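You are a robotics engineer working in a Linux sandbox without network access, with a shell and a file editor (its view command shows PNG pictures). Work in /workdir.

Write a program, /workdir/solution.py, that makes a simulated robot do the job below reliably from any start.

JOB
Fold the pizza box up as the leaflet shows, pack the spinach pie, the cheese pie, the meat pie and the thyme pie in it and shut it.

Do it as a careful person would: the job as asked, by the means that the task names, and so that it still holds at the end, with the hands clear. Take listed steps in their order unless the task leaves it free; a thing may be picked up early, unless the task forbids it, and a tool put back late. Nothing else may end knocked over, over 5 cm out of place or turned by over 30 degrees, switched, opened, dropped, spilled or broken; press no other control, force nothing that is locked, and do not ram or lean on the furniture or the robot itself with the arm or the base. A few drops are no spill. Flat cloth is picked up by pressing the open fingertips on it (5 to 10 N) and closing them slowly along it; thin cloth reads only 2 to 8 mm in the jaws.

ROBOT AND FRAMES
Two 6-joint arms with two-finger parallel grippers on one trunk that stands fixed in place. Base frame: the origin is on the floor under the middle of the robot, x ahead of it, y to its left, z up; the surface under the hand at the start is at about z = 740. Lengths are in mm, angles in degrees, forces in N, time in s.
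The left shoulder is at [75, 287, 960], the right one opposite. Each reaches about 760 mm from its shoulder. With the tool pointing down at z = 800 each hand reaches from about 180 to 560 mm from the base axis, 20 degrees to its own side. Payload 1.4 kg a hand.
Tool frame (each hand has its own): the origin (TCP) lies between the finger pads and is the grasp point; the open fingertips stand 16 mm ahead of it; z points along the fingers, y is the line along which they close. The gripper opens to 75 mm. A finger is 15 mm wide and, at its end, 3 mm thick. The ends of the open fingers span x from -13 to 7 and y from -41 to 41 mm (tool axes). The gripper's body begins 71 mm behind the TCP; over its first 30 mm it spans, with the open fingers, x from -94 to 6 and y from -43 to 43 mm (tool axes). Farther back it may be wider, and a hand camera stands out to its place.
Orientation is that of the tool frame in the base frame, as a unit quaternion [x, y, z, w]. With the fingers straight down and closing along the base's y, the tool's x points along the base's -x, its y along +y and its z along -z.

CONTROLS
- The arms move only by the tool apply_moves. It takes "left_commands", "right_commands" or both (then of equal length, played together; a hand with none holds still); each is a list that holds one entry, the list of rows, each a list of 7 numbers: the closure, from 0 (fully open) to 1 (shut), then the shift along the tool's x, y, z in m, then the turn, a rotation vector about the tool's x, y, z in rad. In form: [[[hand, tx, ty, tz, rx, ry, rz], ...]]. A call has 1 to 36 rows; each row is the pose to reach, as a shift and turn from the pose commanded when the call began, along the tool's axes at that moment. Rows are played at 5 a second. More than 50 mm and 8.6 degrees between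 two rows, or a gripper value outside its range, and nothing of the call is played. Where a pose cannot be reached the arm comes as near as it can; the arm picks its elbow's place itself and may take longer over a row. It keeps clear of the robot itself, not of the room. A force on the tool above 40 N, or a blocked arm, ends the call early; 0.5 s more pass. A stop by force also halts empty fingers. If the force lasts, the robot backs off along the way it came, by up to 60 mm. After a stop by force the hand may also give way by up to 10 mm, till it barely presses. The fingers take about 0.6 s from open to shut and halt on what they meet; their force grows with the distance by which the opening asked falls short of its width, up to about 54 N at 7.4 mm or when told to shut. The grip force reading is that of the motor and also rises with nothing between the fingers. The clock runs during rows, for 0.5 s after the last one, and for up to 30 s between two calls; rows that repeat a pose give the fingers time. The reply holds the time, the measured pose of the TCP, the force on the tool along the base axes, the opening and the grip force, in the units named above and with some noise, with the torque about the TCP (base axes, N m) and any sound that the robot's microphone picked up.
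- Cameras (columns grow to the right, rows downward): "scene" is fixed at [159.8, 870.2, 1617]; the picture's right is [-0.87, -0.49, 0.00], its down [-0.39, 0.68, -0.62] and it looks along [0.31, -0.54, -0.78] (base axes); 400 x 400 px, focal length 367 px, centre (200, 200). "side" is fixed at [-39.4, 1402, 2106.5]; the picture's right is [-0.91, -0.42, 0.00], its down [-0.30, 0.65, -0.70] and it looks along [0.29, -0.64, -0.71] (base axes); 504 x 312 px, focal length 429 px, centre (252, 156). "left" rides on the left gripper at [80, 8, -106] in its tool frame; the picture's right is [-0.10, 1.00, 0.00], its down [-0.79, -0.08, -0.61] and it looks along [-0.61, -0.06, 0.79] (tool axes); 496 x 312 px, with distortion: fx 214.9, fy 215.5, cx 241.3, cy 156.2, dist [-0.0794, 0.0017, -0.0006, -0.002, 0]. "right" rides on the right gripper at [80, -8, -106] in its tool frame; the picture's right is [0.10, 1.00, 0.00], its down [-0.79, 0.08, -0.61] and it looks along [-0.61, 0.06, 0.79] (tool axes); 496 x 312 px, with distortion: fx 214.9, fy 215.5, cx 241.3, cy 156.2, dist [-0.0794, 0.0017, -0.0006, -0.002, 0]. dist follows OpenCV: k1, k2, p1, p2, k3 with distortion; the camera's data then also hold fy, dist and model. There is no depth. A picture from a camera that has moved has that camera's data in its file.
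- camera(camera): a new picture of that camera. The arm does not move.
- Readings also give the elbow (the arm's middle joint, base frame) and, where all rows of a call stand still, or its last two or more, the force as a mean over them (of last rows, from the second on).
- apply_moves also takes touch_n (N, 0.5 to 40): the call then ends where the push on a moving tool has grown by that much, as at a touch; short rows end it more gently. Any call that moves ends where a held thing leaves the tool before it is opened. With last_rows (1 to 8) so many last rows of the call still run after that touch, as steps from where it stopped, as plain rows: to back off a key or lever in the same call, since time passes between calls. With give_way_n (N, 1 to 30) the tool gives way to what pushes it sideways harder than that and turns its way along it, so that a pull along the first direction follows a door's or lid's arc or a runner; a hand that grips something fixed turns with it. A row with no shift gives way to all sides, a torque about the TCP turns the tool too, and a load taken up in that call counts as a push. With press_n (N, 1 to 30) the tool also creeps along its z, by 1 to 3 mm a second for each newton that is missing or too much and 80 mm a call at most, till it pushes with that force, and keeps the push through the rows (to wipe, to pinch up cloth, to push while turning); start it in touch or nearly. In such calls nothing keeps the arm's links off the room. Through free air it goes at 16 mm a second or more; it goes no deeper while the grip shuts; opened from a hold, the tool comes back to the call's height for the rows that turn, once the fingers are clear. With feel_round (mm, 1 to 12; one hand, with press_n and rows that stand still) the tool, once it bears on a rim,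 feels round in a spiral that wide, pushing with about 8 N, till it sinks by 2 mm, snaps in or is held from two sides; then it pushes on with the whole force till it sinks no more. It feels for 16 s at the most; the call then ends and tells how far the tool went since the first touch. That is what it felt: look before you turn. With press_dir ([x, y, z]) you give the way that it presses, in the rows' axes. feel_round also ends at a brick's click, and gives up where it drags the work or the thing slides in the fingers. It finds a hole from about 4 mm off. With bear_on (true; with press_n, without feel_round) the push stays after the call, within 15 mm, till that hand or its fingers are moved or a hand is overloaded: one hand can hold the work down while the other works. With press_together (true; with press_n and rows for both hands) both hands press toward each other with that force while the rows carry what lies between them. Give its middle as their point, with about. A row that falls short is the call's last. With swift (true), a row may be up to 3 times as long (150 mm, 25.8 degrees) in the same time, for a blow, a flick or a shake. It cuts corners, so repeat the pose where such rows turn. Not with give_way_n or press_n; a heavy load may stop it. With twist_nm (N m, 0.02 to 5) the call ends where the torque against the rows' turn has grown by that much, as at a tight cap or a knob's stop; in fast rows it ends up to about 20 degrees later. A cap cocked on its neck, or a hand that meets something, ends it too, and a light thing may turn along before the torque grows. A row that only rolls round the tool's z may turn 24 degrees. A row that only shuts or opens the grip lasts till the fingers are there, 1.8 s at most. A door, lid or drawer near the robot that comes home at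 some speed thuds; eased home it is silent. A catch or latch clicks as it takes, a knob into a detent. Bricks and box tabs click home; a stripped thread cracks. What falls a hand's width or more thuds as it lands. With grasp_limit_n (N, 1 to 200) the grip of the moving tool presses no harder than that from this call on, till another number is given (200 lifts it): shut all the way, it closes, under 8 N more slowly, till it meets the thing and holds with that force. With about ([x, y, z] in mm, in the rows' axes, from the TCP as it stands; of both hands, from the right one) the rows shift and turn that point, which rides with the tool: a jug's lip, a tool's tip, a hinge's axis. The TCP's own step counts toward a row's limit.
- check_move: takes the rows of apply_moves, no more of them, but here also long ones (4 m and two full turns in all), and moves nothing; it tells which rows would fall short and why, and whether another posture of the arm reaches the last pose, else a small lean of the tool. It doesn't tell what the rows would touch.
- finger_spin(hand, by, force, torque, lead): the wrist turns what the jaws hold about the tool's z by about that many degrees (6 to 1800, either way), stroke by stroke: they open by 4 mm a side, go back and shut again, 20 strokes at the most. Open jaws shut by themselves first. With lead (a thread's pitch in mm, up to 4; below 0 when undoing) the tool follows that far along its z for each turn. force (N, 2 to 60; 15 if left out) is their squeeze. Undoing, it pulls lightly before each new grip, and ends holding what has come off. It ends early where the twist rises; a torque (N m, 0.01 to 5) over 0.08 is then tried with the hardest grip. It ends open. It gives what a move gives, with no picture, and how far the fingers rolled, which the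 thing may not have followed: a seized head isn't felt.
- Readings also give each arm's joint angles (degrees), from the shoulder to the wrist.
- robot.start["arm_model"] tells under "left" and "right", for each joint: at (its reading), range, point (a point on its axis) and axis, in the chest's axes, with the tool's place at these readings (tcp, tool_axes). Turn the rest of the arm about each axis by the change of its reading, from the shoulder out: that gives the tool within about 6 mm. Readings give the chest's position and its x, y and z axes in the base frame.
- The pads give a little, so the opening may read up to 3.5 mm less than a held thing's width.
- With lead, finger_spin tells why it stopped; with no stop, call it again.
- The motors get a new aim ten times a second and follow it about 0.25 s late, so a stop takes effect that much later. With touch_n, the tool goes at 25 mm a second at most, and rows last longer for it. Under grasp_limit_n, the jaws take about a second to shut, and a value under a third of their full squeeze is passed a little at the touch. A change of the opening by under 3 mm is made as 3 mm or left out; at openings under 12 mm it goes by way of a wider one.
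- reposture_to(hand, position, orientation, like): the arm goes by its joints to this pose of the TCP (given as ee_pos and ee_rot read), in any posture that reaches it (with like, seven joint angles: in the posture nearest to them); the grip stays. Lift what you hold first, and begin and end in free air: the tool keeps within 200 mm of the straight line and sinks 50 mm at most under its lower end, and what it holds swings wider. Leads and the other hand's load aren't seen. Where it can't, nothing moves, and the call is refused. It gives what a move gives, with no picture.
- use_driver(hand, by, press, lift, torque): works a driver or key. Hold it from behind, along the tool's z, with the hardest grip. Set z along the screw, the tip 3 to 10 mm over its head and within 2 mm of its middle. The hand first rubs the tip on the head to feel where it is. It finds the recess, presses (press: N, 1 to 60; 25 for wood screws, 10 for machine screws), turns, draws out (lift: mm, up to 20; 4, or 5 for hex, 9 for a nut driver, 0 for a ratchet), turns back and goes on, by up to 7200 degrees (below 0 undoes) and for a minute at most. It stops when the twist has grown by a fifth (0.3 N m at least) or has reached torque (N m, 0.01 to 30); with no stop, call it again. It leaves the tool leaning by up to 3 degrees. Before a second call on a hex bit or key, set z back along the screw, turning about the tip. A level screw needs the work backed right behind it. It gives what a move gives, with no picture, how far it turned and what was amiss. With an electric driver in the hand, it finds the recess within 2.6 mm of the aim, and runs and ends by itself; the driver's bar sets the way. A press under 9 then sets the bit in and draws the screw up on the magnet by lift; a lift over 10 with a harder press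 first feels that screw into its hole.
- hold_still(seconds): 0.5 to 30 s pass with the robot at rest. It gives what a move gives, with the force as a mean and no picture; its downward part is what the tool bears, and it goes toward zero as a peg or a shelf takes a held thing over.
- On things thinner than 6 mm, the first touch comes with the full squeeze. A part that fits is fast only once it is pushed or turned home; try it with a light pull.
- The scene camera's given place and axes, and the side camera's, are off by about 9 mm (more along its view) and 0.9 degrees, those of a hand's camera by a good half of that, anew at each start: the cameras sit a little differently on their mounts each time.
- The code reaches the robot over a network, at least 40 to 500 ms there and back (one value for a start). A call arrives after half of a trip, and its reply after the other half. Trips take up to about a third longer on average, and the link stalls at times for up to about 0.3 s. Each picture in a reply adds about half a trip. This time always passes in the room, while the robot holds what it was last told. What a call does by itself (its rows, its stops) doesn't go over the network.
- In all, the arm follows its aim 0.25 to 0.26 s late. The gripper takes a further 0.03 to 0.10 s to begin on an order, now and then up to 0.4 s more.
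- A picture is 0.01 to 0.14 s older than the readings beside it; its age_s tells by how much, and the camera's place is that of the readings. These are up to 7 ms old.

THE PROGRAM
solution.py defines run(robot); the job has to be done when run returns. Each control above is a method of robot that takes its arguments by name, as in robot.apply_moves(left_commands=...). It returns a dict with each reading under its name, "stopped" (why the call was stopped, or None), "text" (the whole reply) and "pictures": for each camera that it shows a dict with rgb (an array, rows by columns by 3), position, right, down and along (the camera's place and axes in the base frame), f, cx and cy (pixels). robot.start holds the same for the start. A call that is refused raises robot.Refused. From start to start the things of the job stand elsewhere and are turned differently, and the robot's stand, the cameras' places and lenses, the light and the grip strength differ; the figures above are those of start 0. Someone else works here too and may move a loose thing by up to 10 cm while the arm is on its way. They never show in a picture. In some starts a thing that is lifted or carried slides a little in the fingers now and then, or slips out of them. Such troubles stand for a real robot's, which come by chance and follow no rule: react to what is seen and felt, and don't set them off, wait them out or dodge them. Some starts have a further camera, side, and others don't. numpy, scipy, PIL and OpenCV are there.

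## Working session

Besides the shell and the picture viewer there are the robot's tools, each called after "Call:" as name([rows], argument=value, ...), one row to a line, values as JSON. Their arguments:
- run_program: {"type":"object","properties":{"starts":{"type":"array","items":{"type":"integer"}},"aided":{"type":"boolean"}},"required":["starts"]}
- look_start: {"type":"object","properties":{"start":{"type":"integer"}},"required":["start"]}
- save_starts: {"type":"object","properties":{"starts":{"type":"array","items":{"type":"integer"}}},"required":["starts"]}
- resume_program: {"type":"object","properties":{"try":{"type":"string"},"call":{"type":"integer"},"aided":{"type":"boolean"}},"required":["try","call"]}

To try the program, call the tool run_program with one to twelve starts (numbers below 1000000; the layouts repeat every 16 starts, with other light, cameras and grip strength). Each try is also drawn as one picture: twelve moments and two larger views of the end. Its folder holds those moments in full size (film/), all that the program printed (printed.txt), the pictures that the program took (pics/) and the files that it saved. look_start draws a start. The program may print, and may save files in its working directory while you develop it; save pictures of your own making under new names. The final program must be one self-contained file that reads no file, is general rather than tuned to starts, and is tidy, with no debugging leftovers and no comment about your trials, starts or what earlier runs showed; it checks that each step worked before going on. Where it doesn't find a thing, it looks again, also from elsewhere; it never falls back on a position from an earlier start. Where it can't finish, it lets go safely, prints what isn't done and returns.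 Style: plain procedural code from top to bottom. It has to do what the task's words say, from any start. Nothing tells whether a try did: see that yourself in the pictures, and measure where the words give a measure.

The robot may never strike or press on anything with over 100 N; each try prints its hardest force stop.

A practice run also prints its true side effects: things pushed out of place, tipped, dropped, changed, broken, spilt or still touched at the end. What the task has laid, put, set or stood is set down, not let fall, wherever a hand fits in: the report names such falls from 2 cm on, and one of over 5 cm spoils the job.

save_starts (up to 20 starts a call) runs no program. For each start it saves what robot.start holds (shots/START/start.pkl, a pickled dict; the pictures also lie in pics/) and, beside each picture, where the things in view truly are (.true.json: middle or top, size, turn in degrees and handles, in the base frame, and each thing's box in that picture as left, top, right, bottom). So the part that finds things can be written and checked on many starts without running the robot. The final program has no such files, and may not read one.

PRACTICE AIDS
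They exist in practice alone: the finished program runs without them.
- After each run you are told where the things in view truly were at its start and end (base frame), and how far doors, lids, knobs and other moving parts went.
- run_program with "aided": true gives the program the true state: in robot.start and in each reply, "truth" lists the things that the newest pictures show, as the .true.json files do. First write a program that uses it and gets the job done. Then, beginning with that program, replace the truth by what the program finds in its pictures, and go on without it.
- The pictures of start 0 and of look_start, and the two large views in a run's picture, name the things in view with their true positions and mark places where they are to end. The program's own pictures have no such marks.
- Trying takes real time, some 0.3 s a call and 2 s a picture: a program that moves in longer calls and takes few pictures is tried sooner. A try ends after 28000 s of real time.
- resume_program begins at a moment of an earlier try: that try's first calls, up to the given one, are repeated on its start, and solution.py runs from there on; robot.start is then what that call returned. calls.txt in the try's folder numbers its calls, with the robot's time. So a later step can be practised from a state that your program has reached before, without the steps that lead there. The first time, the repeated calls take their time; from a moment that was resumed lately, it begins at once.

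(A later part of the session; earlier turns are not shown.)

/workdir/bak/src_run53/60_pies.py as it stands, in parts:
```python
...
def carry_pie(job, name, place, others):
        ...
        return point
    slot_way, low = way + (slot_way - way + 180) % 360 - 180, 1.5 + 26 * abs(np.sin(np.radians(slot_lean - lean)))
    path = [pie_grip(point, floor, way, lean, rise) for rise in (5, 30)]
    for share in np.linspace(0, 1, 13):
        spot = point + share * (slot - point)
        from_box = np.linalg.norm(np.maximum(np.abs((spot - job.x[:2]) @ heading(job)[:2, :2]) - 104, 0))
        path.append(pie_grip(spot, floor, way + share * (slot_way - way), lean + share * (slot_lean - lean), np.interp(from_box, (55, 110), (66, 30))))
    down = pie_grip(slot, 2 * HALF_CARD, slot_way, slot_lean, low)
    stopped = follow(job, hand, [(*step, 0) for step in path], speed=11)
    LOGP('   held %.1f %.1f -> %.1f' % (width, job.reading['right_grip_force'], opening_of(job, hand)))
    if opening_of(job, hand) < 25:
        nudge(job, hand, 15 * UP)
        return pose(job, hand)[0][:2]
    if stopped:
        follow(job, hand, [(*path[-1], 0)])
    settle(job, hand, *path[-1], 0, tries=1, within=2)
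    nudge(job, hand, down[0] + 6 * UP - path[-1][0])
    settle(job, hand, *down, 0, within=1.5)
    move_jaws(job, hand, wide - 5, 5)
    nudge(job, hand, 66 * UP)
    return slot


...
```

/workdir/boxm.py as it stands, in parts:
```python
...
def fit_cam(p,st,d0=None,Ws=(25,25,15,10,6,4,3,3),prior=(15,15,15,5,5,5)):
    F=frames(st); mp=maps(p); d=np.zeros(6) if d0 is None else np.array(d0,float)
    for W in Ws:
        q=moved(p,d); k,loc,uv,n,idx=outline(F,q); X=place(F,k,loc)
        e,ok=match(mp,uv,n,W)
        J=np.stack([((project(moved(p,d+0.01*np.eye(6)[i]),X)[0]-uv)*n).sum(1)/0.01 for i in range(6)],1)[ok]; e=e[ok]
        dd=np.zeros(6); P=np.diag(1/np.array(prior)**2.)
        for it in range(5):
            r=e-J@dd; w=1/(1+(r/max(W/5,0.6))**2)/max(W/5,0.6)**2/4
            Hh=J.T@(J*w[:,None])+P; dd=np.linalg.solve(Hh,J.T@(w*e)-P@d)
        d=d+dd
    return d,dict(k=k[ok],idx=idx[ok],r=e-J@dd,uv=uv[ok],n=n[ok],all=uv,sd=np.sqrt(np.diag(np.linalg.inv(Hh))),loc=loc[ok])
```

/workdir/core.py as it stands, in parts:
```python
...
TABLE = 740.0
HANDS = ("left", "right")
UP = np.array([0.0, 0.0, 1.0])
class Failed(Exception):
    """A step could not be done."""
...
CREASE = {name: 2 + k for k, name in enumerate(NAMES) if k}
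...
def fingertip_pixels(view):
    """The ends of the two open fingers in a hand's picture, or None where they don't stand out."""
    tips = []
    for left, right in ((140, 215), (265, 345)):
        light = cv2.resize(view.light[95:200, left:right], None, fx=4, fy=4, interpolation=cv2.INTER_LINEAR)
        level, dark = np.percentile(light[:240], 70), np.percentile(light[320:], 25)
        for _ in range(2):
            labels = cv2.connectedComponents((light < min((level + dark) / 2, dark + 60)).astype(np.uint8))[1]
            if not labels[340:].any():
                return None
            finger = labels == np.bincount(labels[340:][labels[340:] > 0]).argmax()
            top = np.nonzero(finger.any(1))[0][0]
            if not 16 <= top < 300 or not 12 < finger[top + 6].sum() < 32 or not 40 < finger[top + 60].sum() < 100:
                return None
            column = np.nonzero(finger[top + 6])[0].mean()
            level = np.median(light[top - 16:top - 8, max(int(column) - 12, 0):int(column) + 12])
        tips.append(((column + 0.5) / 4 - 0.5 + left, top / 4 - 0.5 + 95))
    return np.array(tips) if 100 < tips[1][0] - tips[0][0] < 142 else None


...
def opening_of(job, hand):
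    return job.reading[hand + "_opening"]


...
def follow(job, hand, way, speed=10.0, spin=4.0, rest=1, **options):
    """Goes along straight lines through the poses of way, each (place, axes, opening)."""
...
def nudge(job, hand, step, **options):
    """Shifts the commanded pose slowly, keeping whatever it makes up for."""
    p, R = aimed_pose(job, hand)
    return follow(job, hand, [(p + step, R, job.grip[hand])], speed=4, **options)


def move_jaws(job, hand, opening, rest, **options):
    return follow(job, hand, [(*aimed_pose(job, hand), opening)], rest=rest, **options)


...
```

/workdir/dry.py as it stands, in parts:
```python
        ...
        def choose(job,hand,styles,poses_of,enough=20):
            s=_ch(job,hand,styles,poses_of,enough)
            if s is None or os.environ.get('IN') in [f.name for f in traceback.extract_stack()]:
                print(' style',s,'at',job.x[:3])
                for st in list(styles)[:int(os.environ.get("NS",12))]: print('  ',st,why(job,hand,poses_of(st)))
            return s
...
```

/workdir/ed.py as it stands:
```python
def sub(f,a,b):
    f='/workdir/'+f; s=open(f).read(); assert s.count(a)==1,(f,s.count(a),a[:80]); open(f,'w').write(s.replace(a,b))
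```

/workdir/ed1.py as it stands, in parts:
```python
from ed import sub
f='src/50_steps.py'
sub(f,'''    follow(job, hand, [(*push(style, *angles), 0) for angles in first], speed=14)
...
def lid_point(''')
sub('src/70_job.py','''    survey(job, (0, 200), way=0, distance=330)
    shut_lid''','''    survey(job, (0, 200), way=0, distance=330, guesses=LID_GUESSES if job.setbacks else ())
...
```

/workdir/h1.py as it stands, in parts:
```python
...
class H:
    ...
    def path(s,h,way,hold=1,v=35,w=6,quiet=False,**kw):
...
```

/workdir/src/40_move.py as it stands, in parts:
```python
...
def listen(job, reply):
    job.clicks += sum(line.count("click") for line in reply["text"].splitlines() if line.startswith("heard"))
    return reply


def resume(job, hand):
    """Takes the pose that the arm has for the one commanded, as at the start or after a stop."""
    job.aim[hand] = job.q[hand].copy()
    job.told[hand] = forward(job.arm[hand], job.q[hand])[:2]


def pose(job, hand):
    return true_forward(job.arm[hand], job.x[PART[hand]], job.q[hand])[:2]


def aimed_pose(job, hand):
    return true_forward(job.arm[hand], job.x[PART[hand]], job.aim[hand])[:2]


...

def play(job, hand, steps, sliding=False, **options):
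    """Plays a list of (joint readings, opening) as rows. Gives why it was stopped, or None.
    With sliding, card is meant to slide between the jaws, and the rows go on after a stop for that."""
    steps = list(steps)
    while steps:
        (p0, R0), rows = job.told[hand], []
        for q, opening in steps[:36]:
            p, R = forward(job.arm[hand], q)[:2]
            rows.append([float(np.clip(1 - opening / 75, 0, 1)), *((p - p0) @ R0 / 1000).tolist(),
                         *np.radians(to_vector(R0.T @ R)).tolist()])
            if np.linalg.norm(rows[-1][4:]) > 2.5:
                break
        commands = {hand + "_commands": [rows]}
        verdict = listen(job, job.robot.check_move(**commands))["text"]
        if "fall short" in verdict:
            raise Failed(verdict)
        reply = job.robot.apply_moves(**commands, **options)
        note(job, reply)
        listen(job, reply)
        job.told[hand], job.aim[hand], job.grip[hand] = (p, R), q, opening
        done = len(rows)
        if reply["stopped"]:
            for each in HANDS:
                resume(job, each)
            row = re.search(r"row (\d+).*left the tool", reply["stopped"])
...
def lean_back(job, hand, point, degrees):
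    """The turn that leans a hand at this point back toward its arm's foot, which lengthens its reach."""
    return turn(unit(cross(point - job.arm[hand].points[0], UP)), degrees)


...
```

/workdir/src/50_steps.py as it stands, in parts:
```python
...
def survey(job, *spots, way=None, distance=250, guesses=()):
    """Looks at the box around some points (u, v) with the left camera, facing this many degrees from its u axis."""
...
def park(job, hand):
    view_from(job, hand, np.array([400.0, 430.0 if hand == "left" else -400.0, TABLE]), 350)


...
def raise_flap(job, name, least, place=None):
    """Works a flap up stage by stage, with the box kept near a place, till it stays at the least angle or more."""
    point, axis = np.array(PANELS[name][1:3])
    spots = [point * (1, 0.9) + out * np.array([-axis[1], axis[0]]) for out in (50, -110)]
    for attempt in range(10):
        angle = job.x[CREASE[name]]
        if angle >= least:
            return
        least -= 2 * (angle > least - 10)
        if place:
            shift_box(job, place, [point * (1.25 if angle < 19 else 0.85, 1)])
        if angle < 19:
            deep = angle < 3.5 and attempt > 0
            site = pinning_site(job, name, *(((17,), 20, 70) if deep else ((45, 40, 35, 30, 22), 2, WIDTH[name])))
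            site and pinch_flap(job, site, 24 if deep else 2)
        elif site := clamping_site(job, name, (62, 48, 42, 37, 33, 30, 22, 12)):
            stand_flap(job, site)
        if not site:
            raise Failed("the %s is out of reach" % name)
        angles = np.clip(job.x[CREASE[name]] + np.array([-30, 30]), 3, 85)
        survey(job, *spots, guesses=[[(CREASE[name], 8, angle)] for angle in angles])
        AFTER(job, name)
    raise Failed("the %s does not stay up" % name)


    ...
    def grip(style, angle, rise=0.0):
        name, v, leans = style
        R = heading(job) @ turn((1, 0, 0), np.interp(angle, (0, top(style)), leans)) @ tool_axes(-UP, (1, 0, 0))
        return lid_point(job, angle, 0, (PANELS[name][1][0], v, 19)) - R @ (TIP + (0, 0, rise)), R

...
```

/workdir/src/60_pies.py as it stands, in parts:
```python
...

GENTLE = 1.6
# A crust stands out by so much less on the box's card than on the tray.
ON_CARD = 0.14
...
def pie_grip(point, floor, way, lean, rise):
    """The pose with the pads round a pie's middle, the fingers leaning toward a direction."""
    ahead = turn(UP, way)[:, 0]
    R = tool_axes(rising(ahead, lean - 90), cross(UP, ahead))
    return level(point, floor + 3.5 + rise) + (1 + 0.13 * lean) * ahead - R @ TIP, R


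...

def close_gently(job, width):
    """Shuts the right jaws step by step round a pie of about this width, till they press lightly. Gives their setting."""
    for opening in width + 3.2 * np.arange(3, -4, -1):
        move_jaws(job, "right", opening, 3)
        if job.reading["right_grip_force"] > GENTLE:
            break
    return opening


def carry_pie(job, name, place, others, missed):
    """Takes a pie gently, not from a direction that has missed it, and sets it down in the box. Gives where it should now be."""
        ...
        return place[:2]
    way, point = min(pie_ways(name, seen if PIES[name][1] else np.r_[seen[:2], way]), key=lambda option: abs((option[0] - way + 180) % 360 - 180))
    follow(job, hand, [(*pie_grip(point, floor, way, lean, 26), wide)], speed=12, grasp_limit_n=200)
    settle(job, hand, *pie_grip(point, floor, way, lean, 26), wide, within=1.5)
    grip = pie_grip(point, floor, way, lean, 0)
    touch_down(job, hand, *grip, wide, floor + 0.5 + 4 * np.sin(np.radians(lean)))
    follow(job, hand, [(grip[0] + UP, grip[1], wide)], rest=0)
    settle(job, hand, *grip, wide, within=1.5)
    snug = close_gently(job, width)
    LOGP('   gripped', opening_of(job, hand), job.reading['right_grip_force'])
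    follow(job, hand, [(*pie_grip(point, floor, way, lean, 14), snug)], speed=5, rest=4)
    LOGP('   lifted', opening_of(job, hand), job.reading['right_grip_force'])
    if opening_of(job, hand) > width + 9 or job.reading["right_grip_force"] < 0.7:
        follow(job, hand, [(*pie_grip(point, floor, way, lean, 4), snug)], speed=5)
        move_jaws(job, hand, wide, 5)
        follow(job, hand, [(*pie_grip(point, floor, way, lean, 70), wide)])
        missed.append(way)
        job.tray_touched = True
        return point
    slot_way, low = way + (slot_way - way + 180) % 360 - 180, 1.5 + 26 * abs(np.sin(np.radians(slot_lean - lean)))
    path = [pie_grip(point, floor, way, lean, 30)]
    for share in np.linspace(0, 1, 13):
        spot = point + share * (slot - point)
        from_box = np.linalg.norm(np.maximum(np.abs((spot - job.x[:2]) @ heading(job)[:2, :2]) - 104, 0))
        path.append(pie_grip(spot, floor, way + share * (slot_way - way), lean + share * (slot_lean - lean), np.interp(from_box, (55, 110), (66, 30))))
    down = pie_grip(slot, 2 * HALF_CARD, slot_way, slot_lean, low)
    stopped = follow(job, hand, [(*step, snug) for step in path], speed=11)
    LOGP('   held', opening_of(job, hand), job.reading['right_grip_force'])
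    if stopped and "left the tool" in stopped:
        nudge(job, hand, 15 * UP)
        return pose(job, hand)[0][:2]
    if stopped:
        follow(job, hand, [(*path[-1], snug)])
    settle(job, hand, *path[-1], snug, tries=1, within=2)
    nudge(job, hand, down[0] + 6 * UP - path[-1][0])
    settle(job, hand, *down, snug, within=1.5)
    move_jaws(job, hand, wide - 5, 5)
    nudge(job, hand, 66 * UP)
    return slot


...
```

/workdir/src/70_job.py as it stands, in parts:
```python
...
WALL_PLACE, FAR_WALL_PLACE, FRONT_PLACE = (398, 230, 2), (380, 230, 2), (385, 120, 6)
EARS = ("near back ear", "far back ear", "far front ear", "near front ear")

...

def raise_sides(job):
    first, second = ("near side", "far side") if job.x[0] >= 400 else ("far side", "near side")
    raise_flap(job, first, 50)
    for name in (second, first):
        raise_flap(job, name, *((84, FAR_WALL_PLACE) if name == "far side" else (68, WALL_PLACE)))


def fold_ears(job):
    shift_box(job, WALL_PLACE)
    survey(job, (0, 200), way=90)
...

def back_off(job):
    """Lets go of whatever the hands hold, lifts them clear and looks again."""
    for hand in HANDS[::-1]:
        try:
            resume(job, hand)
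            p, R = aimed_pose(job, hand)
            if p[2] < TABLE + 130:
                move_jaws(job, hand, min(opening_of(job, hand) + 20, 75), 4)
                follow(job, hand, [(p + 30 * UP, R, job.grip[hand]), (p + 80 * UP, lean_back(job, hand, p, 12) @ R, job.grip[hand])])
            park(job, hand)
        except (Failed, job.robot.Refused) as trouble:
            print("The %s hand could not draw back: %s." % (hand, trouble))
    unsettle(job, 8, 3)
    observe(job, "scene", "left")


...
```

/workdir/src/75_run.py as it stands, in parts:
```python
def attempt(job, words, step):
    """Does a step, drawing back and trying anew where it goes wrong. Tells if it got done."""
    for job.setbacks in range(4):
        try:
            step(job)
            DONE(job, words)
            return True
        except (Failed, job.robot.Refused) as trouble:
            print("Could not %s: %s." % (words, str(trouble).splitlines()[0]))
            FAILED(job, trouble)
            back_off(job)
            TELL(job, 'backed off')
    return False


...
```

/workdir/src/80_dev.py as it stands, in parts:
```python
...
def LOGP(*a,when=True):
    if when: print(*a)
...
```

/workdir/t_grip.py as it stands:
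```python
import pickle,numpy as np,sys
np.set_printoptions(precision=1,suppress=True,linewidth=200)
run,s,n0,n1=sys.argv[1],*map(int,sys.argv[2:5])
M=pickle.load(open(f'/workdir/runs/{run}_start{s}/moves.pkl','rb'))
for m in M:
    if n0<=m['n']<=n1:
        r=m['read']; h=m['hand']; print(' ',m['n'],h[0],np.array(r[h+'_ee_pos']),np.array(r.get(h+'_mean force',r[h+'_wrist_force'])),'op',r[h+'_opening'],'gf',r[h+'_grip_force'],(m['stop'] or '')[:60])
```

```bash
cd /workdir; python3 - <<'E'
from ed import sub
sub('src/60_pies.py','''def close_gently(job, width):
    """Shuts the right jaws step by step round a pie of about this width, till they press lightly. Gives their setting."""
    for opening in width + 3.2 * np.arange(3, -4, -1):
        move_jaws(job, "right", opening, 3)
        if job.reading["right_grip_force"] > GENTLE:
            break
    return opening


''','')
sub('src/60_pies.py','GENTLE = 1.6\n','GENTLE = 1.5\n')
sub('src/60_pies.py','    snug = close_gently(job, width)\n','    move_jaws(job, hand, 0, 14, grasp_limit_n=GENTLE)\n')
sub('src/60_pies.py','''lean, 14), snug)], speed=5, rest=4)''','''lean, 14), 0)], speed=5, rest=4)''')
sub('src/60_pies.py','''    if opening_of(job, hand) > width + 9 or job.reading["right_grip_force"] < 0.7:
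        follow(job, hand, [(*pie_grip(point, floor, way, lean, 4), snug)], speed=5)
        move_jaws(job, hand, wide, 5)
        follow(job, hand, [(*pie_grip(point, floor, way, lean, 70), wide)])''','''    if not width - 12 < opening_of(job, hand) < width + 9:
        if opening_of(job, hand) > 20:
            follow(job, hand, [(*pie_grip(point, floor, way, lean, 4), 0)], speed=5)
            move_jaws(job, hand, wide, 5)
        nudge(job, hand, 56 * UP)''')
sub('src/60_pies.py','[(*step, snug) for step in path]','[(*step, 0) for step in path]')
sub('src/60_pies.py','[(*path[-1], snug)])','[(*path[-1], 0)])')
sub('src/60_pies.py','*path[-1], snug, tries=1','*path[-1], 0, tries=1')
sub('src/60_pies.py','*down, snug, within','*down, 0, within')
sub('src/60_pies.py','    nudge(job, hand, 66 * UP)\n','    nudge(job, hand, 66 * UP, grasp_limit_n=200)\n')
E
grep -n snug src/*.py; ls runs/072_start85/ runs/072_start85/film | head -40; python3 t_grip.py 072 85 180 275 | cut -c1-170
```

```text
runs/072_start85/:
calls.txt
film
film.png
log.pkl
log.txt
moves.pkl
pics
printed.txt
solution.py
state_22.pkl
state_230.pkl
state_238.pkl
state_364.pkl
state_41.pkl
state_450.pkl
state_530.pkl
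state_644.pkl
state_703.pkl
state_721.pkl

runs/072_start85/film:
00_0s.png
01_63s.png
02_140s.png
03_271s.png
04_392s.png
05_494s.png
06_645s.png
07_754s.png
08_800s.png
09_877s.png
10_926s.png
11_970s.png
  181 l [232.2 134.9 762.7] [-1.1 -0.6 -0.2] op 65.6 gf 0.1 
  183 l [232.4 134.9 762.8] [ 0.8 -1.3 -0.1] op 65.6 gf 0.0 
  185 l [234.1 132.8 756.4] [0.  0.  4.2] op 65.6 gf 0.0 
  187 l [235.1 133.2 755.8] [-2.   0.9  7.7] op 65.6 gf 0.5 
  189 l [235.5 132.8 755.8] [-2.6  0.3  8. ] op 55.8 gf 7.5 
  191 l [234.8 132.4 754.6] [-2.4  0.3 19.9] op 55.8 gf 7.1 
  193 l [234.4 132.  754.3] [-3.2  1.4 22.6] op 55.4 gf 16.6 
  197 l [258.2 133.  754.4] [ 2.1 -0.2  8. ] op 0.0 gf 45.3 
  199 l [240.4 135.  782.5] [-1.1 -0.8  4. ] op 74.5 gf 0.2 
  201 l [244.2 136.  789.3] [ 2.1 -0.6 -0.5] op 75.1 gf 0.1 
  203 l [222.3 133.2 822.4] [ 0.9 -1.2 -0.6] op 75.1 gf 0.1 
  205 l [205.7 208.2 872.1] [ 0.4 -0.8 -0.1] op 75.1 gf 0.1 
  208 l [368.3 220.1 875. ] [-0.8  0.  -0.4] op 75.1 gf 0.1 
  212 l [231.1 133.4 804.7] [ 1.3 -0.7 -0.3] op 75.1 gf 0.1 
  215 l [231.1 132.  765.7] [0.3 0.6 0.5] op 75.1 gf 0.1 
  217 l [230.7 134.2 762.3] [-0.1  0.6  1. ] op 75.1 gf 0.1 
  219 l [230.3 134.1 762.4] [0.8 0.4 1.1] op 75.1 gf 0.1 
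  221 l [231.3 133.  756. ] [-0.8  0.5  5.1] op 74.8 gf 0.1 
  223 l [232.5 133.1 756.1] [-0.8 -1.5  7.3] op 75.1 gf 0.2 
  225 l [233.2 132.9 755.8] [-2.6  0.3  8.7] op 67.0 gf 4.9 
  227 l [231.9 132.4 754.6] [-1.5 -0.4 20.6] op 66.6 gf 4.6 
  229 l [231.5 132.3 754.4] [-3.4  0.2 21.1] op 66.0 gf 17.2 
  232 r [ 340.5 -379.5  962.2] [ 0.9 -0.7  0.6] op 75.1 gf 0.1 
  234 l [227.7 132.6 755. ] [-4.4 -0.5 22. ] op 74.5 gf 0.0 
  240 r [ 340.1 -377.9  962.6] [ 0.9 -0.2  0.4] op 75.1 gf 0.0 
  242 l [227.8 132.6 755. ] [-4.2 -0.3 21.6] op 74.5 gf 0.1 
  247 l [449.9 262.8 806.1] [-1.2  0.2  0.1] op 57.1 gf 0.0 
  252 l [470.3 272.9 759.2] [-3.  -1.8  5. ] op 56.8 gf 0.0 
  254 l [480.1 275.3 759. ] [ 1.  -1.2  3.5] op 0.0 gf 0.7 
  256 l [462.5 274.7 759.8] [-1.5 -1.4  5.6] op 56.1 gf 0.1 
  258 l [462.8 279.7 798.7] [ 0.1 -1.3 -0.7] op 56.4 gf 0.0 
  260 l [375.1 259.  879.4] [-0.6  0.2  0.1] op 75.1 gf 0.0 
  265 l [474.  292.5 845.8] [-1.4  0.1  0.1] op 56.1 gf 0.1 
  270 l [476.9 292.5 791.1] [-1.3 -0.3  0.4] op 56.1 gf 0.0 
  272 l [468.9 291.9 786. ] [ 0.9  0.2 -0.3] op 1.0 gf 0.1 
  274 l [461.9 321.8 790.1] [ 1.  -0.5 -0.6] op 1.0 gf 0.2 
```

```bash
cd /workdir; grep -h "fall short" runs/0[5-7]*/log.txt | grep -v FAILED | cut -c1-330 | sort | uniq -c | sort -rn | head -12; for d in runs/0{53,58,63,71,72}_start*; do s=${d##*start}; if [ $((s%16)) = 5 ]; then echo $d; grep -E " (ns|fs) (pinch|stand)" $d/log.txt | sed -E 's/ true nan//; s/ +/ /g' | cut -c1-150; fi; done; echo; grep -hoE "(ns|fs|nw|fw|flap) pinch -?[0-9]+,-?1 tilt [0-9]+/[0-9]+ op [0-9.]+" runs/0{58,63,71,72}_start*/log.txt | awk '{split($5,a,"/"); k=$1" "$3" "a[2]; n[k]++; if($7<25) m[k]++} END{for(k in n) print k, n[k], m[k]+0}' | sort
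```

```text
      1 The left hand could not draw back: left hand would fall short: row 6, 7, 8, 9, 10, 11 (row 6: the arm would meet the robot's body; short by 8.0 mm and 2.0 degrees; another posture of the arm reaches the last pose).
      1 The left hand could not draw back: left hand would fall short: row 6, 7, 8, 9, 10, 11 (row 6: the arm would meet the robot's body; short by 6.0 mm and 2.0 degrees; no clear posture reaches the last pose from here; it does with the tool turned by [-2.0, 14.0, -4.0] degrees about the base axes).
      1 The left hand could not draw back: left hand would fall short: row 6, 7, 8, 9, 10, 11 (row 6: the arm would meet the robot's body; short by 5.0 mm and 1.0 degrees; no clear posture reaches the last pose from here; it does with the tool turned by [-2.0, 14.0, -4.0] degrees about the base axes).
      1 Could not roll the front wall over: right hand would fall short: row 13, 14, 15, 16 (row 13: the arm would meet the other arm; short by 8.0 mm and 0.0 degrees; no clear posture reaches the last pose from here; it does with the tool turned by [10.0, 10.0, 5.0] degrees about the base axes).
      1 Could not roll the front wall over: right hand would fall short: row 13, 14, 15, 16 (row 13: the arm would meet the other arm; short by 7.0 mm and 0.0 degrees; no clear posture reaches the last pose from here; it does with the tool turned by [10.0, 9.0, 5.0] degrees about the base axes).
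      1 Could not roll the front wall over: right hand would fall short: row 13, 14, 15, 16 (row 13: the arm would meet the other arm; short by 21.0 mm and 1.0 degrees; no clear posture reaches the last pose from here; it does with the tool turned by [10.0, 10.0, 5.0] degrees about the base axes).
      1 Could not roll the front wall over: right hand would fall short: row 11, 12, 13 (row 11: the arm would meet the other arm; short by 27.0 mm and 1.0 degrees; no clear posture reaches the last pose from here; it does with the tool turned by [11.0, 9.0, 5.0] degrees about the base axes).
      1 Could not raise the side walls: left hand would fall short: row 2, 3, 4, 5 (row 2: the arm would meet the robot's body; short by 5.0 mm and 1.0 degrees; no clear posture reaches the last pose from here; it does with the tool turned by [-12.0, 9.0, 1.0] degrees about the base axes).
      1 Could not raise the side walls: left hand would fall short: row 1, 2, 3, 4 (row 1: the arm would meet the robot's body; short by 14.0 mm and 0.0 degrees; no clear posture reaches the last pose from here; it does with the tool turned by [-2.0, 15.0, -2.0] degrees about the base axes).
      1 Could not raise the side walls: left hand would fall short: row 1 (row 1: the arm would meet the robot's body; short by 5.0 mm and 3.0 degrees; another posture of the arm reaches the last pose).
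      1 Could not raise the lid's wings and flap: left hand would fall short: row 6, 7, 8, 9 (row 6: the arm would meet the robot's body; short by 7.0 mm and 3.0 degrees; another posture of the arm reaches the last pose).
      1 Could not raise the lid's wings and flap: left hand would fall short: row 5, 6, 7 (row 5: the arm would meet the robot's body; short by 5.0 mm and 2.0 degrees; another posture of the arm reaches the last pose).
runs/058_start37
 #71 fs pinch 0,1 tilt 41/45 op 0.0 -> est 4 true nan at [307.6 146.3 5.8] sh 0.99
 #107 fs pinch 0,1 tilt 44/45 op 47.9 -> est 20 true nan at [308. 146.8 5.9] sh 0.98
 #137 fs stand 0,1 tilt 47/48 op 2.0 #141 fs parted 0,1 tilt 46/48 op 13.4 true nan #145 fs pressed 0,1 tilt 47/48 op 13.8 true nan fit ('scene',) 0.9
 #230 ns pinch 0,-1 tilt 26/45 op 49.6 -> est 5 true nan at [394.3 231.8 3.2] sh 0.99
 #266 ns pinch 0,-1 tilt 44/45 op 48.5 -> est 26 true nan at [396.2 232.1 3.4] sh 0.99
 #298 ns stand 30,1 tilt 47/48 op 2.0 #302 ns parted 30,1 tilt 46/48 op 13.4 true nan #306 ns pressed 30,1 tilt 47/48 op 13.8 true nan -> est 81 true 
 #363 fs stand 84,1 tilt 63/62 op 4.1 -> est 88 true nan at [381.9 227.3 1.7] sh 0.98
runs/063_start53
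 #64 fs pinch 0,1 tilt 45/45 op 48.2 -> est 15 at [295.8 148.4 5.8] sh 0.99
 #100 fs pinch 0,1 tilt 45/45 op 37.6 -> est 32 at [293.6 148. 5.1] sh 0.96
 #132 fs stand 60,1 tilt 47/48 op 2.2 #136 fs parted 60,1 tilt 45/48 op 13.3 #140 fs pressed 60,1 tilt 46/48 op 13.0 -> est 78 at [278.7 148.4 3.7] sh
 #195 ns pinch -84,-1 tilt 44/45 op 48.6 -> est 20 at [374. 228.7 2.6] sh 0.97
 #225 ns stand 30,-1 tilt 46/48 op 2.0 #229 ns parted 30,-1 tilt 46/48 op 13.3 #233 ns pressed 30,-1 tilt 47/48 op 13.7 -> est 83 at [386.7 229.2 2.9]
 #267 fs stand 30,1 tilt 62/62 op 2.2 -> est 88 at [385.7 227.8 2.4] sh 0.97
runs/071_start53
 #99 fs pinch 0,1 tilt 44/45 op 48.4 -> est 16 at [294.7 149.6 5.7] sh 0.98
 #135 fs pinch 0,1 tilt 45/45 op 37.3 -> est 33 at [292.6 149.1 5.2] sh 0.95
 #167 fs stand 84,1 tilt 47/48 op 2.2 #171 fs parted 84,1 tilt 45/48 op 13.3 #175 fs pressed 84,1 tilt 45/48 op 13.0 -> est 78 at [281.6 149.3 3. ] sh
 #232 ns pinch -84,-1 tilt 45/45 op 48.4 -> est 23 at [372.5 229.6 2.6] sh 0.98
 #262 ns stand 30,-1 tilt 47/48 op 2.2 #266 ns parted 30,-1 tilt 46/48 op 13.5 #270 ns pressed 30,-1 tilt 47/48 op 13.9 -> est 83 at [385.1 230.5 3. ]
 #306 fs stand 30,1 tilt 62/62 op 2.2 -> est 88 at [383.9 228.3 2.4] sh 0.97
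runs/072_start85
 #62 fs pinch 0,1 tilt 44/45 op 48.3 -> est 15 at [298.1 149.5 5.2] sh 0.98
 #98 fs pinch 0,1 tilt 45/45 op 39.4 -> est 35 at [297.4 148.8 4.8] sh 0.96
 #132 fs stand 84,1 tilt 47/48 op 2.0 #136 fs parted 84,1 tilt 45/48 op 12.9 #140 fs pressed 84,1 tilt 46/48 op 12.9 -> est 81 at [286.8 149.4 3.1] sh
 #197 ns pinch -84,-1 tilt 44/45 op 0.0 -> est 1 at [367. 226.6 1. ] sh 0.97
 #308 ns pinch -84,-1 tilt 44/45 op 48.6 -> est 21 at [387.1 246.4 5.8] sh 0.74
 #340 ns stand 84,-1 tilt 46/48 op 2.0 #344 ns parted 84,-1 tilt 46/48 op 13.6 #348 ns pressed 84,-1 tilt 46/48 op 13.9 fit ('scene',) 0.75/0 0.75/-21

flap -30,1 45 29 2
flap -58,1 45 12 0
fs 0,1 17 2 2
fs 0,1 45 73 12
fw 0,-1 45 2 0
fw 0,1 45 59 4
ns -60,1 40 5 0
ns -84,-1 45 4 1
ns 0,-1 45 4 0
ns 0,1 45 1 0
ns 30,-1 45 5 0
ns 30,1 45 11 2
ns 60,-1 45 2 0
ns 84,-1 35 8 0
ns 84,-1 40 2 0
ns 84,1 35 6 0
ns 84,1 40 13 0
ns 84,1 45 5 0
nw -40,-1 45 16 1
nw -40,1 45 9 0
nw 0,-1 45 6 0
nw 0,1 45 7 1
nw 40,1 45 3 0
```

```bash
cd /workdir; grep -l "meet the other arm" runs/0[5-7]*/log.txt; for f in $(grep -lE "pinch -?[0-9]+,-?1 tilt [0-9]+/17" runs/0[4-7]*/log.txt); do echo $f; grep -B1 -A1 -E "pinch -?[0-9]+,-?1 tilt [0-9]+/17" $f | sed -E 's/ true nan//; s/ +/ /g' | cut -c1-120; done; echo;  grep -hE "pinch -?[0-9]+,-?1 tilt [0-9]+/[0-9]+ op [0-9]\.[0-9]" runs/0{58,63,71,72}_start*/log.txt | sed -E 's/ true nan//; s/ +/ /g' | cut -c1-100
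```

```text
runs/071_start48/log.txt
runs/055_start17/log.txt
shift ('far side', 40, 1) [401. 120. 6.] [401.8 117.7 5.1]
 #767 nw pinch 0,1 tilt 19/17 op 41.8 true 24 -> est 12 true 10 at [401.1 115. 4.8] sh 0.99
 #801 nw pinch 0,1 tilt 44/45 op 40.3 true 59 -> est 30 true 30 at [402.4 114.5 4.1] sh 0.99
runs/058_start34/log.txt
 #274 fs pinch 0,1 tilt 19/45 op 41.8 -> est 3 true nan at [373. 228.8 0.1] sh 0.92
 #308 fs pinch 0,1 tilt 15/17 op 0.0 -> est 3 true nan at [358.4 231.2 -1.2] sh 0.90
shift ('near side', 40, 1) [380. 230. 2.] [380. 229.8 1.9]
 #359 fs pinch 0,1 tilt 11/17 op 0.0 -> est 7 true nan at [374.2 228.9 1.3] sh 0.91
 #395 fs pinch 0,1 tilt 43/45 op 48.3 -> est 27 true nan at [373.7 228.7 1.1] sh 0.90

 #308 fs pinch 0,1 tilt 15/17 op 0.0 -> est 3 true nan at [358.4 231.2 -1.2] sh 0.90
 #359 fs pinch 0,1 tilt 11/17 op 0.0 -> est 7 true nan at [374.2 228.9 1.3] sh 0.91
 #251 fs pinch 0,1 tilt 41/45 op 0.0 -> est 6 true nan at [398.7 229.5 0.9] sh 0.99
 #170 ns pinch 30,1 tilt 44/45 op 0.0 -> est 9 true nan at [389.7 230.2 2.3] sh 0.95
 #71 fs pinch 0,1 tilt 41/45 op 0.0 -> est 4 true nan at [307.6 146.3 5.8] sh 0.99
 #156 fs pinch 0,1 tilt 41/45 op 0.0 -> est 7 true nan at [334.9 237.5 22.7] sh 0.98
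 #204 fs pinch 0,1 tilt 40/45 op 0.0 -> est 5 true nan at [383.3 227.6 1. ] sh 1.00
 #824 fw pinch 0,1 tilt 42/45 op 0.0 -> est 12 at [392.8 123.2 5.2] sh 0.97
 #175 fs pinch 0,1 tilt 41/45 op 0.0 -> est 6 at [334.8 360.4 16.3] sh 0.86
 #191 fs pinch 0,1 tilt 40/45 op 0.0 -> est 5 at [381.7 227.7 0.5] sh 0.99
 #286 fs pinch 0,1 tilt 42/45 op 0.2 -> est 7 at [384.7 232.6 1.4] sh 0.98
 #308 fs pinch 0,1 tilt 41/45 op 0.0 -> est 5 at [388.3 231.9 2.7] sh 0.92
 #719 nw pinch -40,-1 tilt 40/45 op 0.0 -> est 4 at [406.7 118.3 0.2] sh 0.99
 #700 flap pinch -30,1 tilt 38/45 op 5.5 fit ('scene',) 0.80/0 0.79/-361 0.99/4763
 #273 fs pinch 0,1 tilt 40/45 op 0.0 -> est 4 at [379.4 230.5 0.9] sh 0.88
 #811 fw pinch 0,1 tilt 41/45 op 0.0 -> est 4 at [384. 119.6 5.8] sh 0.95
 #197 ns pinch -84,-1 tilt 44/45 op 0.0 -> est 1 at [367. 226.6 1. ] sh 0.97
 #95 fs pinch 0,1 tilt 41/45 op 0.0 -> est 6 at [371.6 157.7 -19.9] sh 0.99
 #562 nw pinch 0,1 tilt 43/45 op 0.0 -> est 13 at [386.3 122.6 7.7] sh 0.99
 #678 fw pinch 0,1 tilt 41/45 op 0.0 -> est 13 at [387.2 124.8 6.6] sh 0.99
 #939 flap pinch -30,1 tilt 38/45 op 2.9 fit ('scene',) 0.78/0 0.79/-260 1.00/4995
 #181 ns pinch 30,1 tilt 46/45 op 0.0 -> est 6 at [434.3 287.5 8.4] sh 0.98
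 #308 fs pinch 0,1 tilt 41/45 op 0.0 -> est 6 at [383.9 231.7 3. ] sh 0.97
 #380 fs pinch 0,1 tilt 39/45 op 3.0 fit ('scene',) 0.74/0 0.72/-1660 0.90/4454
 #816 fw pinch 0,1 tilt 41/45 op 0.0 -> est 8 at [393.5 121.8 4.9] sh 0.98
```

```bash
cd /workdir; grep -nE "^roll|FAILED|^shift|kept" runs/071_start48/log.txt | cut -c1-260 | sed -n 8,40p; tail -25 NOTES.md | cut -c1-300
```

```text
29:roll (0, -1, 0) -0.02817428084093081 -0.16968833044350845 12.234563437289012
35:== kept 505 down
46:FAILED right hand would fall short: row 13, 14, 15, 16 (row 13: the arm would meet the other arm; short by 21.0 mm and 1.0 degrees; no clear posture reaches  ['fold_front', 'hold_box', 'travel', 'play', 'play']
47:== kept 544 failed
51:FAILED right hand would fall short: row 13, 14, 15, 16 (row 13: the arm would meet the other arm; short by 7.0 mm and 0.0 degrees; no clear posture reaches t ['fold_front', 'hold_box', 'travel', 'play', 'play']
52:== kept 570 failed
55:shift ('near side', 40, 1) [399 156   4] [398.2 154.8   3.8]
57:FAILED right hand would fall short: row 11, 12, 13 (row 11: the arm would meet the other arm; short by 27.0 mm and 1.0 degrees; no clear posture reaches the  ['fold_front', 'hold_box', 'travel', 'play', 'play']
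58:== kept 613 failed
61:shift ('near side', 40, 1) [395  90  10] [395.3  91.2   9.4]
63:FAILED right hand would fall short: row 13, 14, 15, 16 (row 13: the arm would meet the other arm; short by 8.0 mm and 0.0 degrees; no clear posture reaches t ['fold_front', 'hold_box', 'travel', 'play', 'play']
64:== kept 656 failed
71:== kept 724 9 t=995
```

```bash
cd /workdir; python3 - <<'E'
from ed import sub
sub('src/40_move.py','''def play(job, hand, steps, sliding=False, **options):
    """Plays a list of (joint readings, opening) as rows. Gives why it was stopped, or None.
    With sliding, card is meant to slide between the jaws, and the rows go on after a stop for that."""''','''def check_rows(job, commands, count, leeway):
    """Makes sure that the arm can follow so many rows; a few on the way may fall a little short."""
    verdict = listen(job, job.robot.check_move(**commands))["text"]
    if "fall short" in verdict:
        short = re.search(r"fall short: row ([\\d, ]+).*?short by ([\\d.]+) mm", verdict)
        rows = [int(row) for row in re.findall(r"\\d+", short[1])] if short else [count]
        if not leeway and (count in rows or len(rows) > 4 or float(short[2]) > 7.5):
            raise Failed(verdict)
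        LOGP('   short', verdict[:110])


def play(job, hand, steps, sliding=False, leeway=False, **options):
    """Plays a list of (joint readings, opening) as rows. Gives why it was stopped, or None.
    With sliding, card is meant to slide between the jaws, and the rows go on after a stop for that.
    With leeway, it is enough that the arm comes as near as it can."""''')
sub('src/40_move.py','''        verdict = listen(job, job.robot.check_move(**commands))["text"]
        if "fall short" in verdict:
            raise Failed(verdict)
        reply''','''        check_rows(job, commands, len(rows), leeway)
        reply''')
sub('src/70_job.py','''def back_off(job):
    """Lets go of whatever the hands hold, lifts them clear and looks again."""
    for hand in HANDS[::-1]:
        try:
            resume(job, hand)
            p, R = aimed_pose(job, hand)
            if p[2] < TABLE + 130:
                move_jaws(job, hand, min(opening_of(job, hand) + 20, 75), 4)
                follow(job, hand, [(p + 30 * UP, R, job.grip[hand]), (p + 80 * UP, lean_back(job, hand, p, 12) @ R, job.grip[hand])])
            park(job, hand)
''','''def draw_back(job, hand):
    """Eases a hand's push, lets go and lifts it clear."""
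    (p, R), opening = pose(job, hand), min(opening_of(job, hand) + 20, 75)

    def poses_of(style):
        return [(p + (style[0], 0, 80), lean_back(job, hand, p, style[1]) @ R, opening)]

    style = choose(job, hand, [(out, lean) for out in (0, 20, 40) for lean in (0, 12, -12)], poses_of, 10) or (0, 0)
    follow(job, hand, [(p, R, job.grip[hand])], sliding=True, leeway=True)
    move_jaws(job, hand, opening, 4, leeway=True)
    follow(job, hand, [(p + 30 * UP, R, opening), *poses_of(style)], leeway=True)


def back_off(job):
    """Lets go of whatever the hands hold, takes them away and looks again."""
    for hand in HANDS[::-1]:
        try:
            for _ in range(2):
                if pose(job, hand)[0][2] < TABLE + (130, 70)[_]:
                    draw_back(job, hand)
            park(job, hand)
''')
sub('src/70_job.py','''            for _ in range(2):
                if pose(job, hand)[0][2] < TABLE + (130, 70)[_]:
''','''            for height in (130, 70):
                if pose(job, hand)[0][2] < TABLE + height:
''')
sub('src/70_job.py','''def raise_sides(job):
    first, second = ("near side", "far side") if job.x[0] >= 400 else ("far side", "near side")
    raise_flap(job, first, 50)
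    for name in (second, first):
        raise_flap(job, name, *((84, FAR_WALL_PLACE) if name == "far side" else (68, WALL_PLACE)))


def fold_ears(job):
''','''def look_at_sides(job):
    """Tells if both side walls stand."""
    survey(job, (0, 0), guesses=[[(CREASE[name], 8, angle)] for name in SIDES for angle in (5, 30, 55)])
    return all(job.x[CREASE[name]] > 62 for name in SIDES)


def raise_sides(job):
    if job.setbacks:
        look_at_sides(job)
    first, second = SIDES if job.x[0] >= 400 else SIDES[::-1]
    raise_flap(job, first, 50)
    for name in (second, first):
        raise_flap(job, name, *((84, FAR_WALL_PLACE) if name == "far side" else (68, WALL_PLACE)))
    if not look_at_sides(job):
        raise Failed("a side wall does not stay up")


def fold_ears(job):
    if job.setbacks and not look_at_sides(job):
        raise_sides(job)
''')
sub('src/70_job.py','EARS = (','SIDES = ("near side", "far side")\nEARS = (')
sub('src/50_steps.py','deep = angle < 3.5 and attempt > 0','deep = angle < 3.5 and attempt % 3 == 2')
sub('src/75_run.py','range(4)','range(5)')
E
cat src/80_dev.py | head -100; cat m1.py; cat d.sh; grep -n "check_move" -A12 dry.py | head -40
```

```text
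# ---- development aids
import pickle, os
np.set_printoptions(precision=1,suppress=True,linewidth=220)
TRUE_NAME={'pizza box '+a:b for a,b in {'left side':'near side','right side':'far side','left front ear':'near front ear','right front ear':'far front ear','left back ear':'near back ear','right back ear':'far back ear','front wall':'front','wall top':'top','inner wall':'inner','back wall':'back','lid':'lid','left lid wing':'near wing','right lid wing':'far wing','lid flap':'flap'}.items()}
SHORT={n:(''.join(w[0] for w in n.split()) if ' ' in n else n) for n in NAMES}
LOG=[]
def true_text(reply,skip0=True):
    T=reply.get('truth') or []
    return ' '.join(f"{SHORT[TRUE_NAME[t['name']]]}={t['now']:.1f}" for t in T if t['name'] in TRUE_NAME and (abs(t['now'])>0.6 or not skip0))+' |'+' '.join(f" {t['centre']} {t['yaw']} tilt {t['tilt']}" for t in T if t['name']=='pizza box')
class Spy:
    def __init__(s,robot): s.r=robot; s.start=robot.start; s.Refused=robot.Refused; s.n=0; s.last=robot.start; s.job=None; s.truth={}; s.aided='truth' in robot.start
    def __getattr__(s,name):
        def call(**kw):
            o=getattr(s.r,name)(**kw); s.n+=1
            if name=='camera':
                for t in o.get('truth') or []: s.truth[t['name']]=t
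                LOG.append(dict(n=s.n,cam=kw['camera'],pic={**o['pictures'][kw['camera']],'rgb':cv2.imencode('.png',o['pictures'][kw['camera']]['rgb'])[1]},read={k:v for k,v in s.last.items() if k not in('pictures','text')},truth=o.get('truth'),x=None if s.job is None else s.job.x.copy(),P=None if s.job is None else s.job.P.astype(np.float32)))
                s.cam=o
            elif 'left_ee_pos' in o:
                s.last=o
                extra=[l for l in o['text'].split('\n') if l.split(':')[0] not in o or 'sound' in l or 'heard' in l]
                if o['stopped'] or extra: print('   #%d'%s.n,(o['stopped'] or '').split(';')[0][11:],*extra)
            return o
        return call
def spy_begin(robot,state=None):
    spy=Spy(robot)
    if state is None: job=begin(spy)
    else:
        job=SimpleNamespace(**pickle.load(open(state,'rb'))); job.robot=spy; spy.n=job.n; spy.last=job.reading
    if isinstance(job.tray,tuple): job.tray=np.r_[job.tray[0][:2],np.degrees(np.arctan2(job.tray[1][1,0],job.tray[1][0,0]))]
    spy.job=job; job.setbacks=0
    return job
def keep(job,tag=''):
    d={k:v for k,v in vars(job).items() if k!='robot'}; d['n']=job.robot.n; d['reading']={k:v for k,v in job.reading.items() if k!='pictures'}
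    pickle.dump(d,open(f'state_{job.robot.n}.pkl','wb')); print('== kept',job.robot.n,tag)
def dump(): pickle.dump(LOG,open('log.pkl','wb'))
def to_box(job,p): return (p-[job.x[0],job.x[1],TABLE])@turn(UP,job.x[2])
def tell(job,hand,tag='',cam=None):
    p,R=pose(job,hand); a,Ra=aimed_pose(job,hand); o=job.reading; B=turn(UP,job.x[2])
    g=o[hand+'_opening']/2
    s=f"#{job.robot.n} {tag} tips {to_box(job,p+R@[2,-g,16])} {to_box(job,p+R@[2,g,16])} lag {(p-a)@B} {to_vector(R@Ra.T)@B} F {np.array(o.get(hand+'_mean force',o[hand+'_wrist_force']))@B} op {2*g} {o[hand+'_grip_force']}"
    if cam:
        look(job,cam); s+=' T: '+true_text(job.robot.cam)
    print(s)
def est(job): return str(job.x[:3])+' '+' '.join(f"{SHORT[n]}={job.x[i]:.0f}" for n,i in CREASE.items() if abs(job.x[i])>0.6)


MOVES=[]
_play=play
def play(job,hand,steps,**o):
    s=_play(job,hand,steps,**o)
    MOVES.append(dict(x=job.x.copy(),n=job.robot.n,hand=hand,aim=steps[-1][0].copy(),q=job.q[hand].copy(),stop=s,read={k:v for k,v in job.reading.items() if k not in('pictures','text','truth')}))
    return s
def dump(): pickle.dump(LOG,open('log.pkl','wb')); pickle.dump(MOVES,open('moves.pkl','wb'))
def truth_of(job,name):
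    if not job.robot.aided: return np.nan
    for cam in('scene','left','right'):
        look(job,cam)
        for t in job.robot.cam.get('truth') or []:
            if TRUE_NAME.get(t['name'])==name: return t['now']
    return np.nan
def LOGP(*a,when=True):
    if when: print(*a)
def DEBUG(job,site,tag):
    h=site.hand; o=opening_of(job,h); p,R=pose(job,h)
    print(f"  #{job.robot.n} {SHORT[site.name]} {tag} {site.along},{site.side} tilt {np.degrees(np.arcsin(R[2,1]*site.side)):.0f}/{site.tilt} op {o:.1f}",end='')
def AFTER(job,name):
    t=truth_of(job,name); print(f' -> est {job.x[CREASE[name]]:.0f} true {t:.0f} at {job.x[:3]} sh {job.share:.2f}'+(' BAD' if abs(t-job.x[CREASE[name]])>8 else ''))
def TRUE(job,*names):
    return ' '.join(w for w in all_truth(job).split('|')[0].split() if w.split('=')[0] in [SHORT[n] for n in names])
def cheat(job,cams=('scene','left')):
    for cam in cams:
        look(job,cam)
        for t in job.robot.cam.get('truth') or []:
            if t['name'] in TRUE_NAME: loosen(job,CREASE[TRUE_NAME[t['name']]],1,t['now'])
def all_truth(job,cams=('scene','left')):
    T={}
    for cam in cams if job.robot.aided else ():
        look(job,cam)
        for t in job.robot.cam.get('truth') or []: T[t['name']]=t
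    return true_text({'truth':list(T.values())})
def TELL(job,tag,hand=None,only=None):
    if hand:
        p,R=pose(job,hand); a,Ra=aimed_pose(job,hand); B=heading(job); T=dict(w.split('=') for w in all_truth(job,('scene',hand)).split('|')[0].split())
        print(f"#{job.robot.n} {tag} tip {to_box(job,p+R@(TIP+(0,np.sign(R[:,1]@B[:,1])*opening_of(job,hand)/2,0)))} lag {np.round((p-a)@B).astype(int)} F {np.round(force_on(job,hand)@B).astype(int)} op {opening_of(job,hand)} T:",' '.join(f'{k}={float(T[k]):.0f}' for k in only.split() if k in T))
    else: print(f'#{job.robot.n}',tag,'est',est(job),'sh %.2f\n      T:'%job.share,re.sub(r'\.\d','',all_truth(job)))
def dev_tray(job):
    look(job,'scene'); P=np.array([t['centre'] for n,t in {**{t['name']:t for t in job.robot.start.get('truth') or []},**job.robot.truth}.items() if n.endswith(' pie')])
    c=P.mean(0); z=(((P-c)[:,:2]@[1,1j])**4).sum(); job.tray=np.r_[c[:2],np.degrees(np.angle(-z))/4]; print('tray',len(P),c)
def resumed(robot):
    import glob
    for f in sorted(glob.glob('/workdir/runs/*/state_*.pkl'))[::-1][:400]:
        r=pickle.load(open(f,'rb'))['reading']
        if abs(r['time']-robot.start['time'])<28 and np.abs(np.array(r['left_ee_pos'])-robot.start['left_ee_pos']).max()<1.5 and np.abs(np.array(r['right_ee_pos'])-robot.start['right_ee_pos']).max()<1.5:
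            print('state',f); return spy_begin(robot,f)
    raise Exception('no state')
import traceback,time,sys
FIRST,LAST=0,99
done=[]
def DONE(job,words):
    k=([w for w,_ in STEPS0]+["put the tray back",words]).index(words)
    if k>1: TELL(job,words)
    keep(job,'%d t=%.0f'%(k,job.reading['time'])); done.append(k)
    if k>=LAST: raise SystemExit
def FAILED(job,e):
    print("FAILED",str(e)[:150],[(f.name) for f in traceback.extract_tb(e.__traceback__)][1:]); done.append('F(%s)'%str(e)[:40])
    if 'DRY' in globals() and not os.environ.get('RETRY'): raise SystemExit
    keep(job,'failed')
STEPS0=list(STEPS); _run=run; _begin=begin
def begin(robot):
    if isinstance(robot,Spy): return _begin(robot)
    return spy_begin(robot) if FIRST==0 or 'DRY' in globals() else resumed(robot)
def run(robot):
    out=sys.stdout
    if 'DRY' not in globals(): sys.stdout=open('log.txt','w',buffering=1); STEPS[:]=STEPS0[FIRST:]
    try: _run(robot)
    except SystemExit: pass
    finally:
        dump(); sys.stdout=out
        if 'DRY' not in globals(): print(*done)
#!/bin/bash
# dry-run all layouts
cd /workdir; export OMP_NUM_THREADS=1 OPENBLAS_NUM_THREADS=1
(python3 dry.py 0 1 2 3 4 5 6 7 "$@" > /tmp/a.txt 2>&1 &  python3 dry.py 8 9 10 11 12 13 14 15 "$@" > /tmp/b.txt 2>&1; wait); cat /tmp/a.txt /tmp/b.txt | grep -v '^tray'
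71:        hold_still=staticmethod(lambda **k:R.start); check_move=staticmethod(lambda **k:{'text':''})
72-    out=io.StringIO(); t=time.time()
73-    try:
74-        with contextlib.redirect_stdout(out): G['run'](R)
75-        F=[l[:230] for l in out.getvalue().split('\n') if 'FAILED' in l]; F=F[:1]+['x%d'%len(F)]+['GAVE UP']*('Not done' in out.getvalue()) if F else F
76-        print(st,*F) if F else print(st,'ok %ds/%dc; '%(rows[0]/5,time.time()-t),end='')
77-    except Exception as e:
78-        tb=traceback.extract_tb(e.__traceback__); print(st,'FAILED',repr(e),[(f.name,f.lineno) for f in tb[1:]])
79-    if '-v' in sys.argv or '-vv' in sys.argv: print(out.getvalue(),end='')
```

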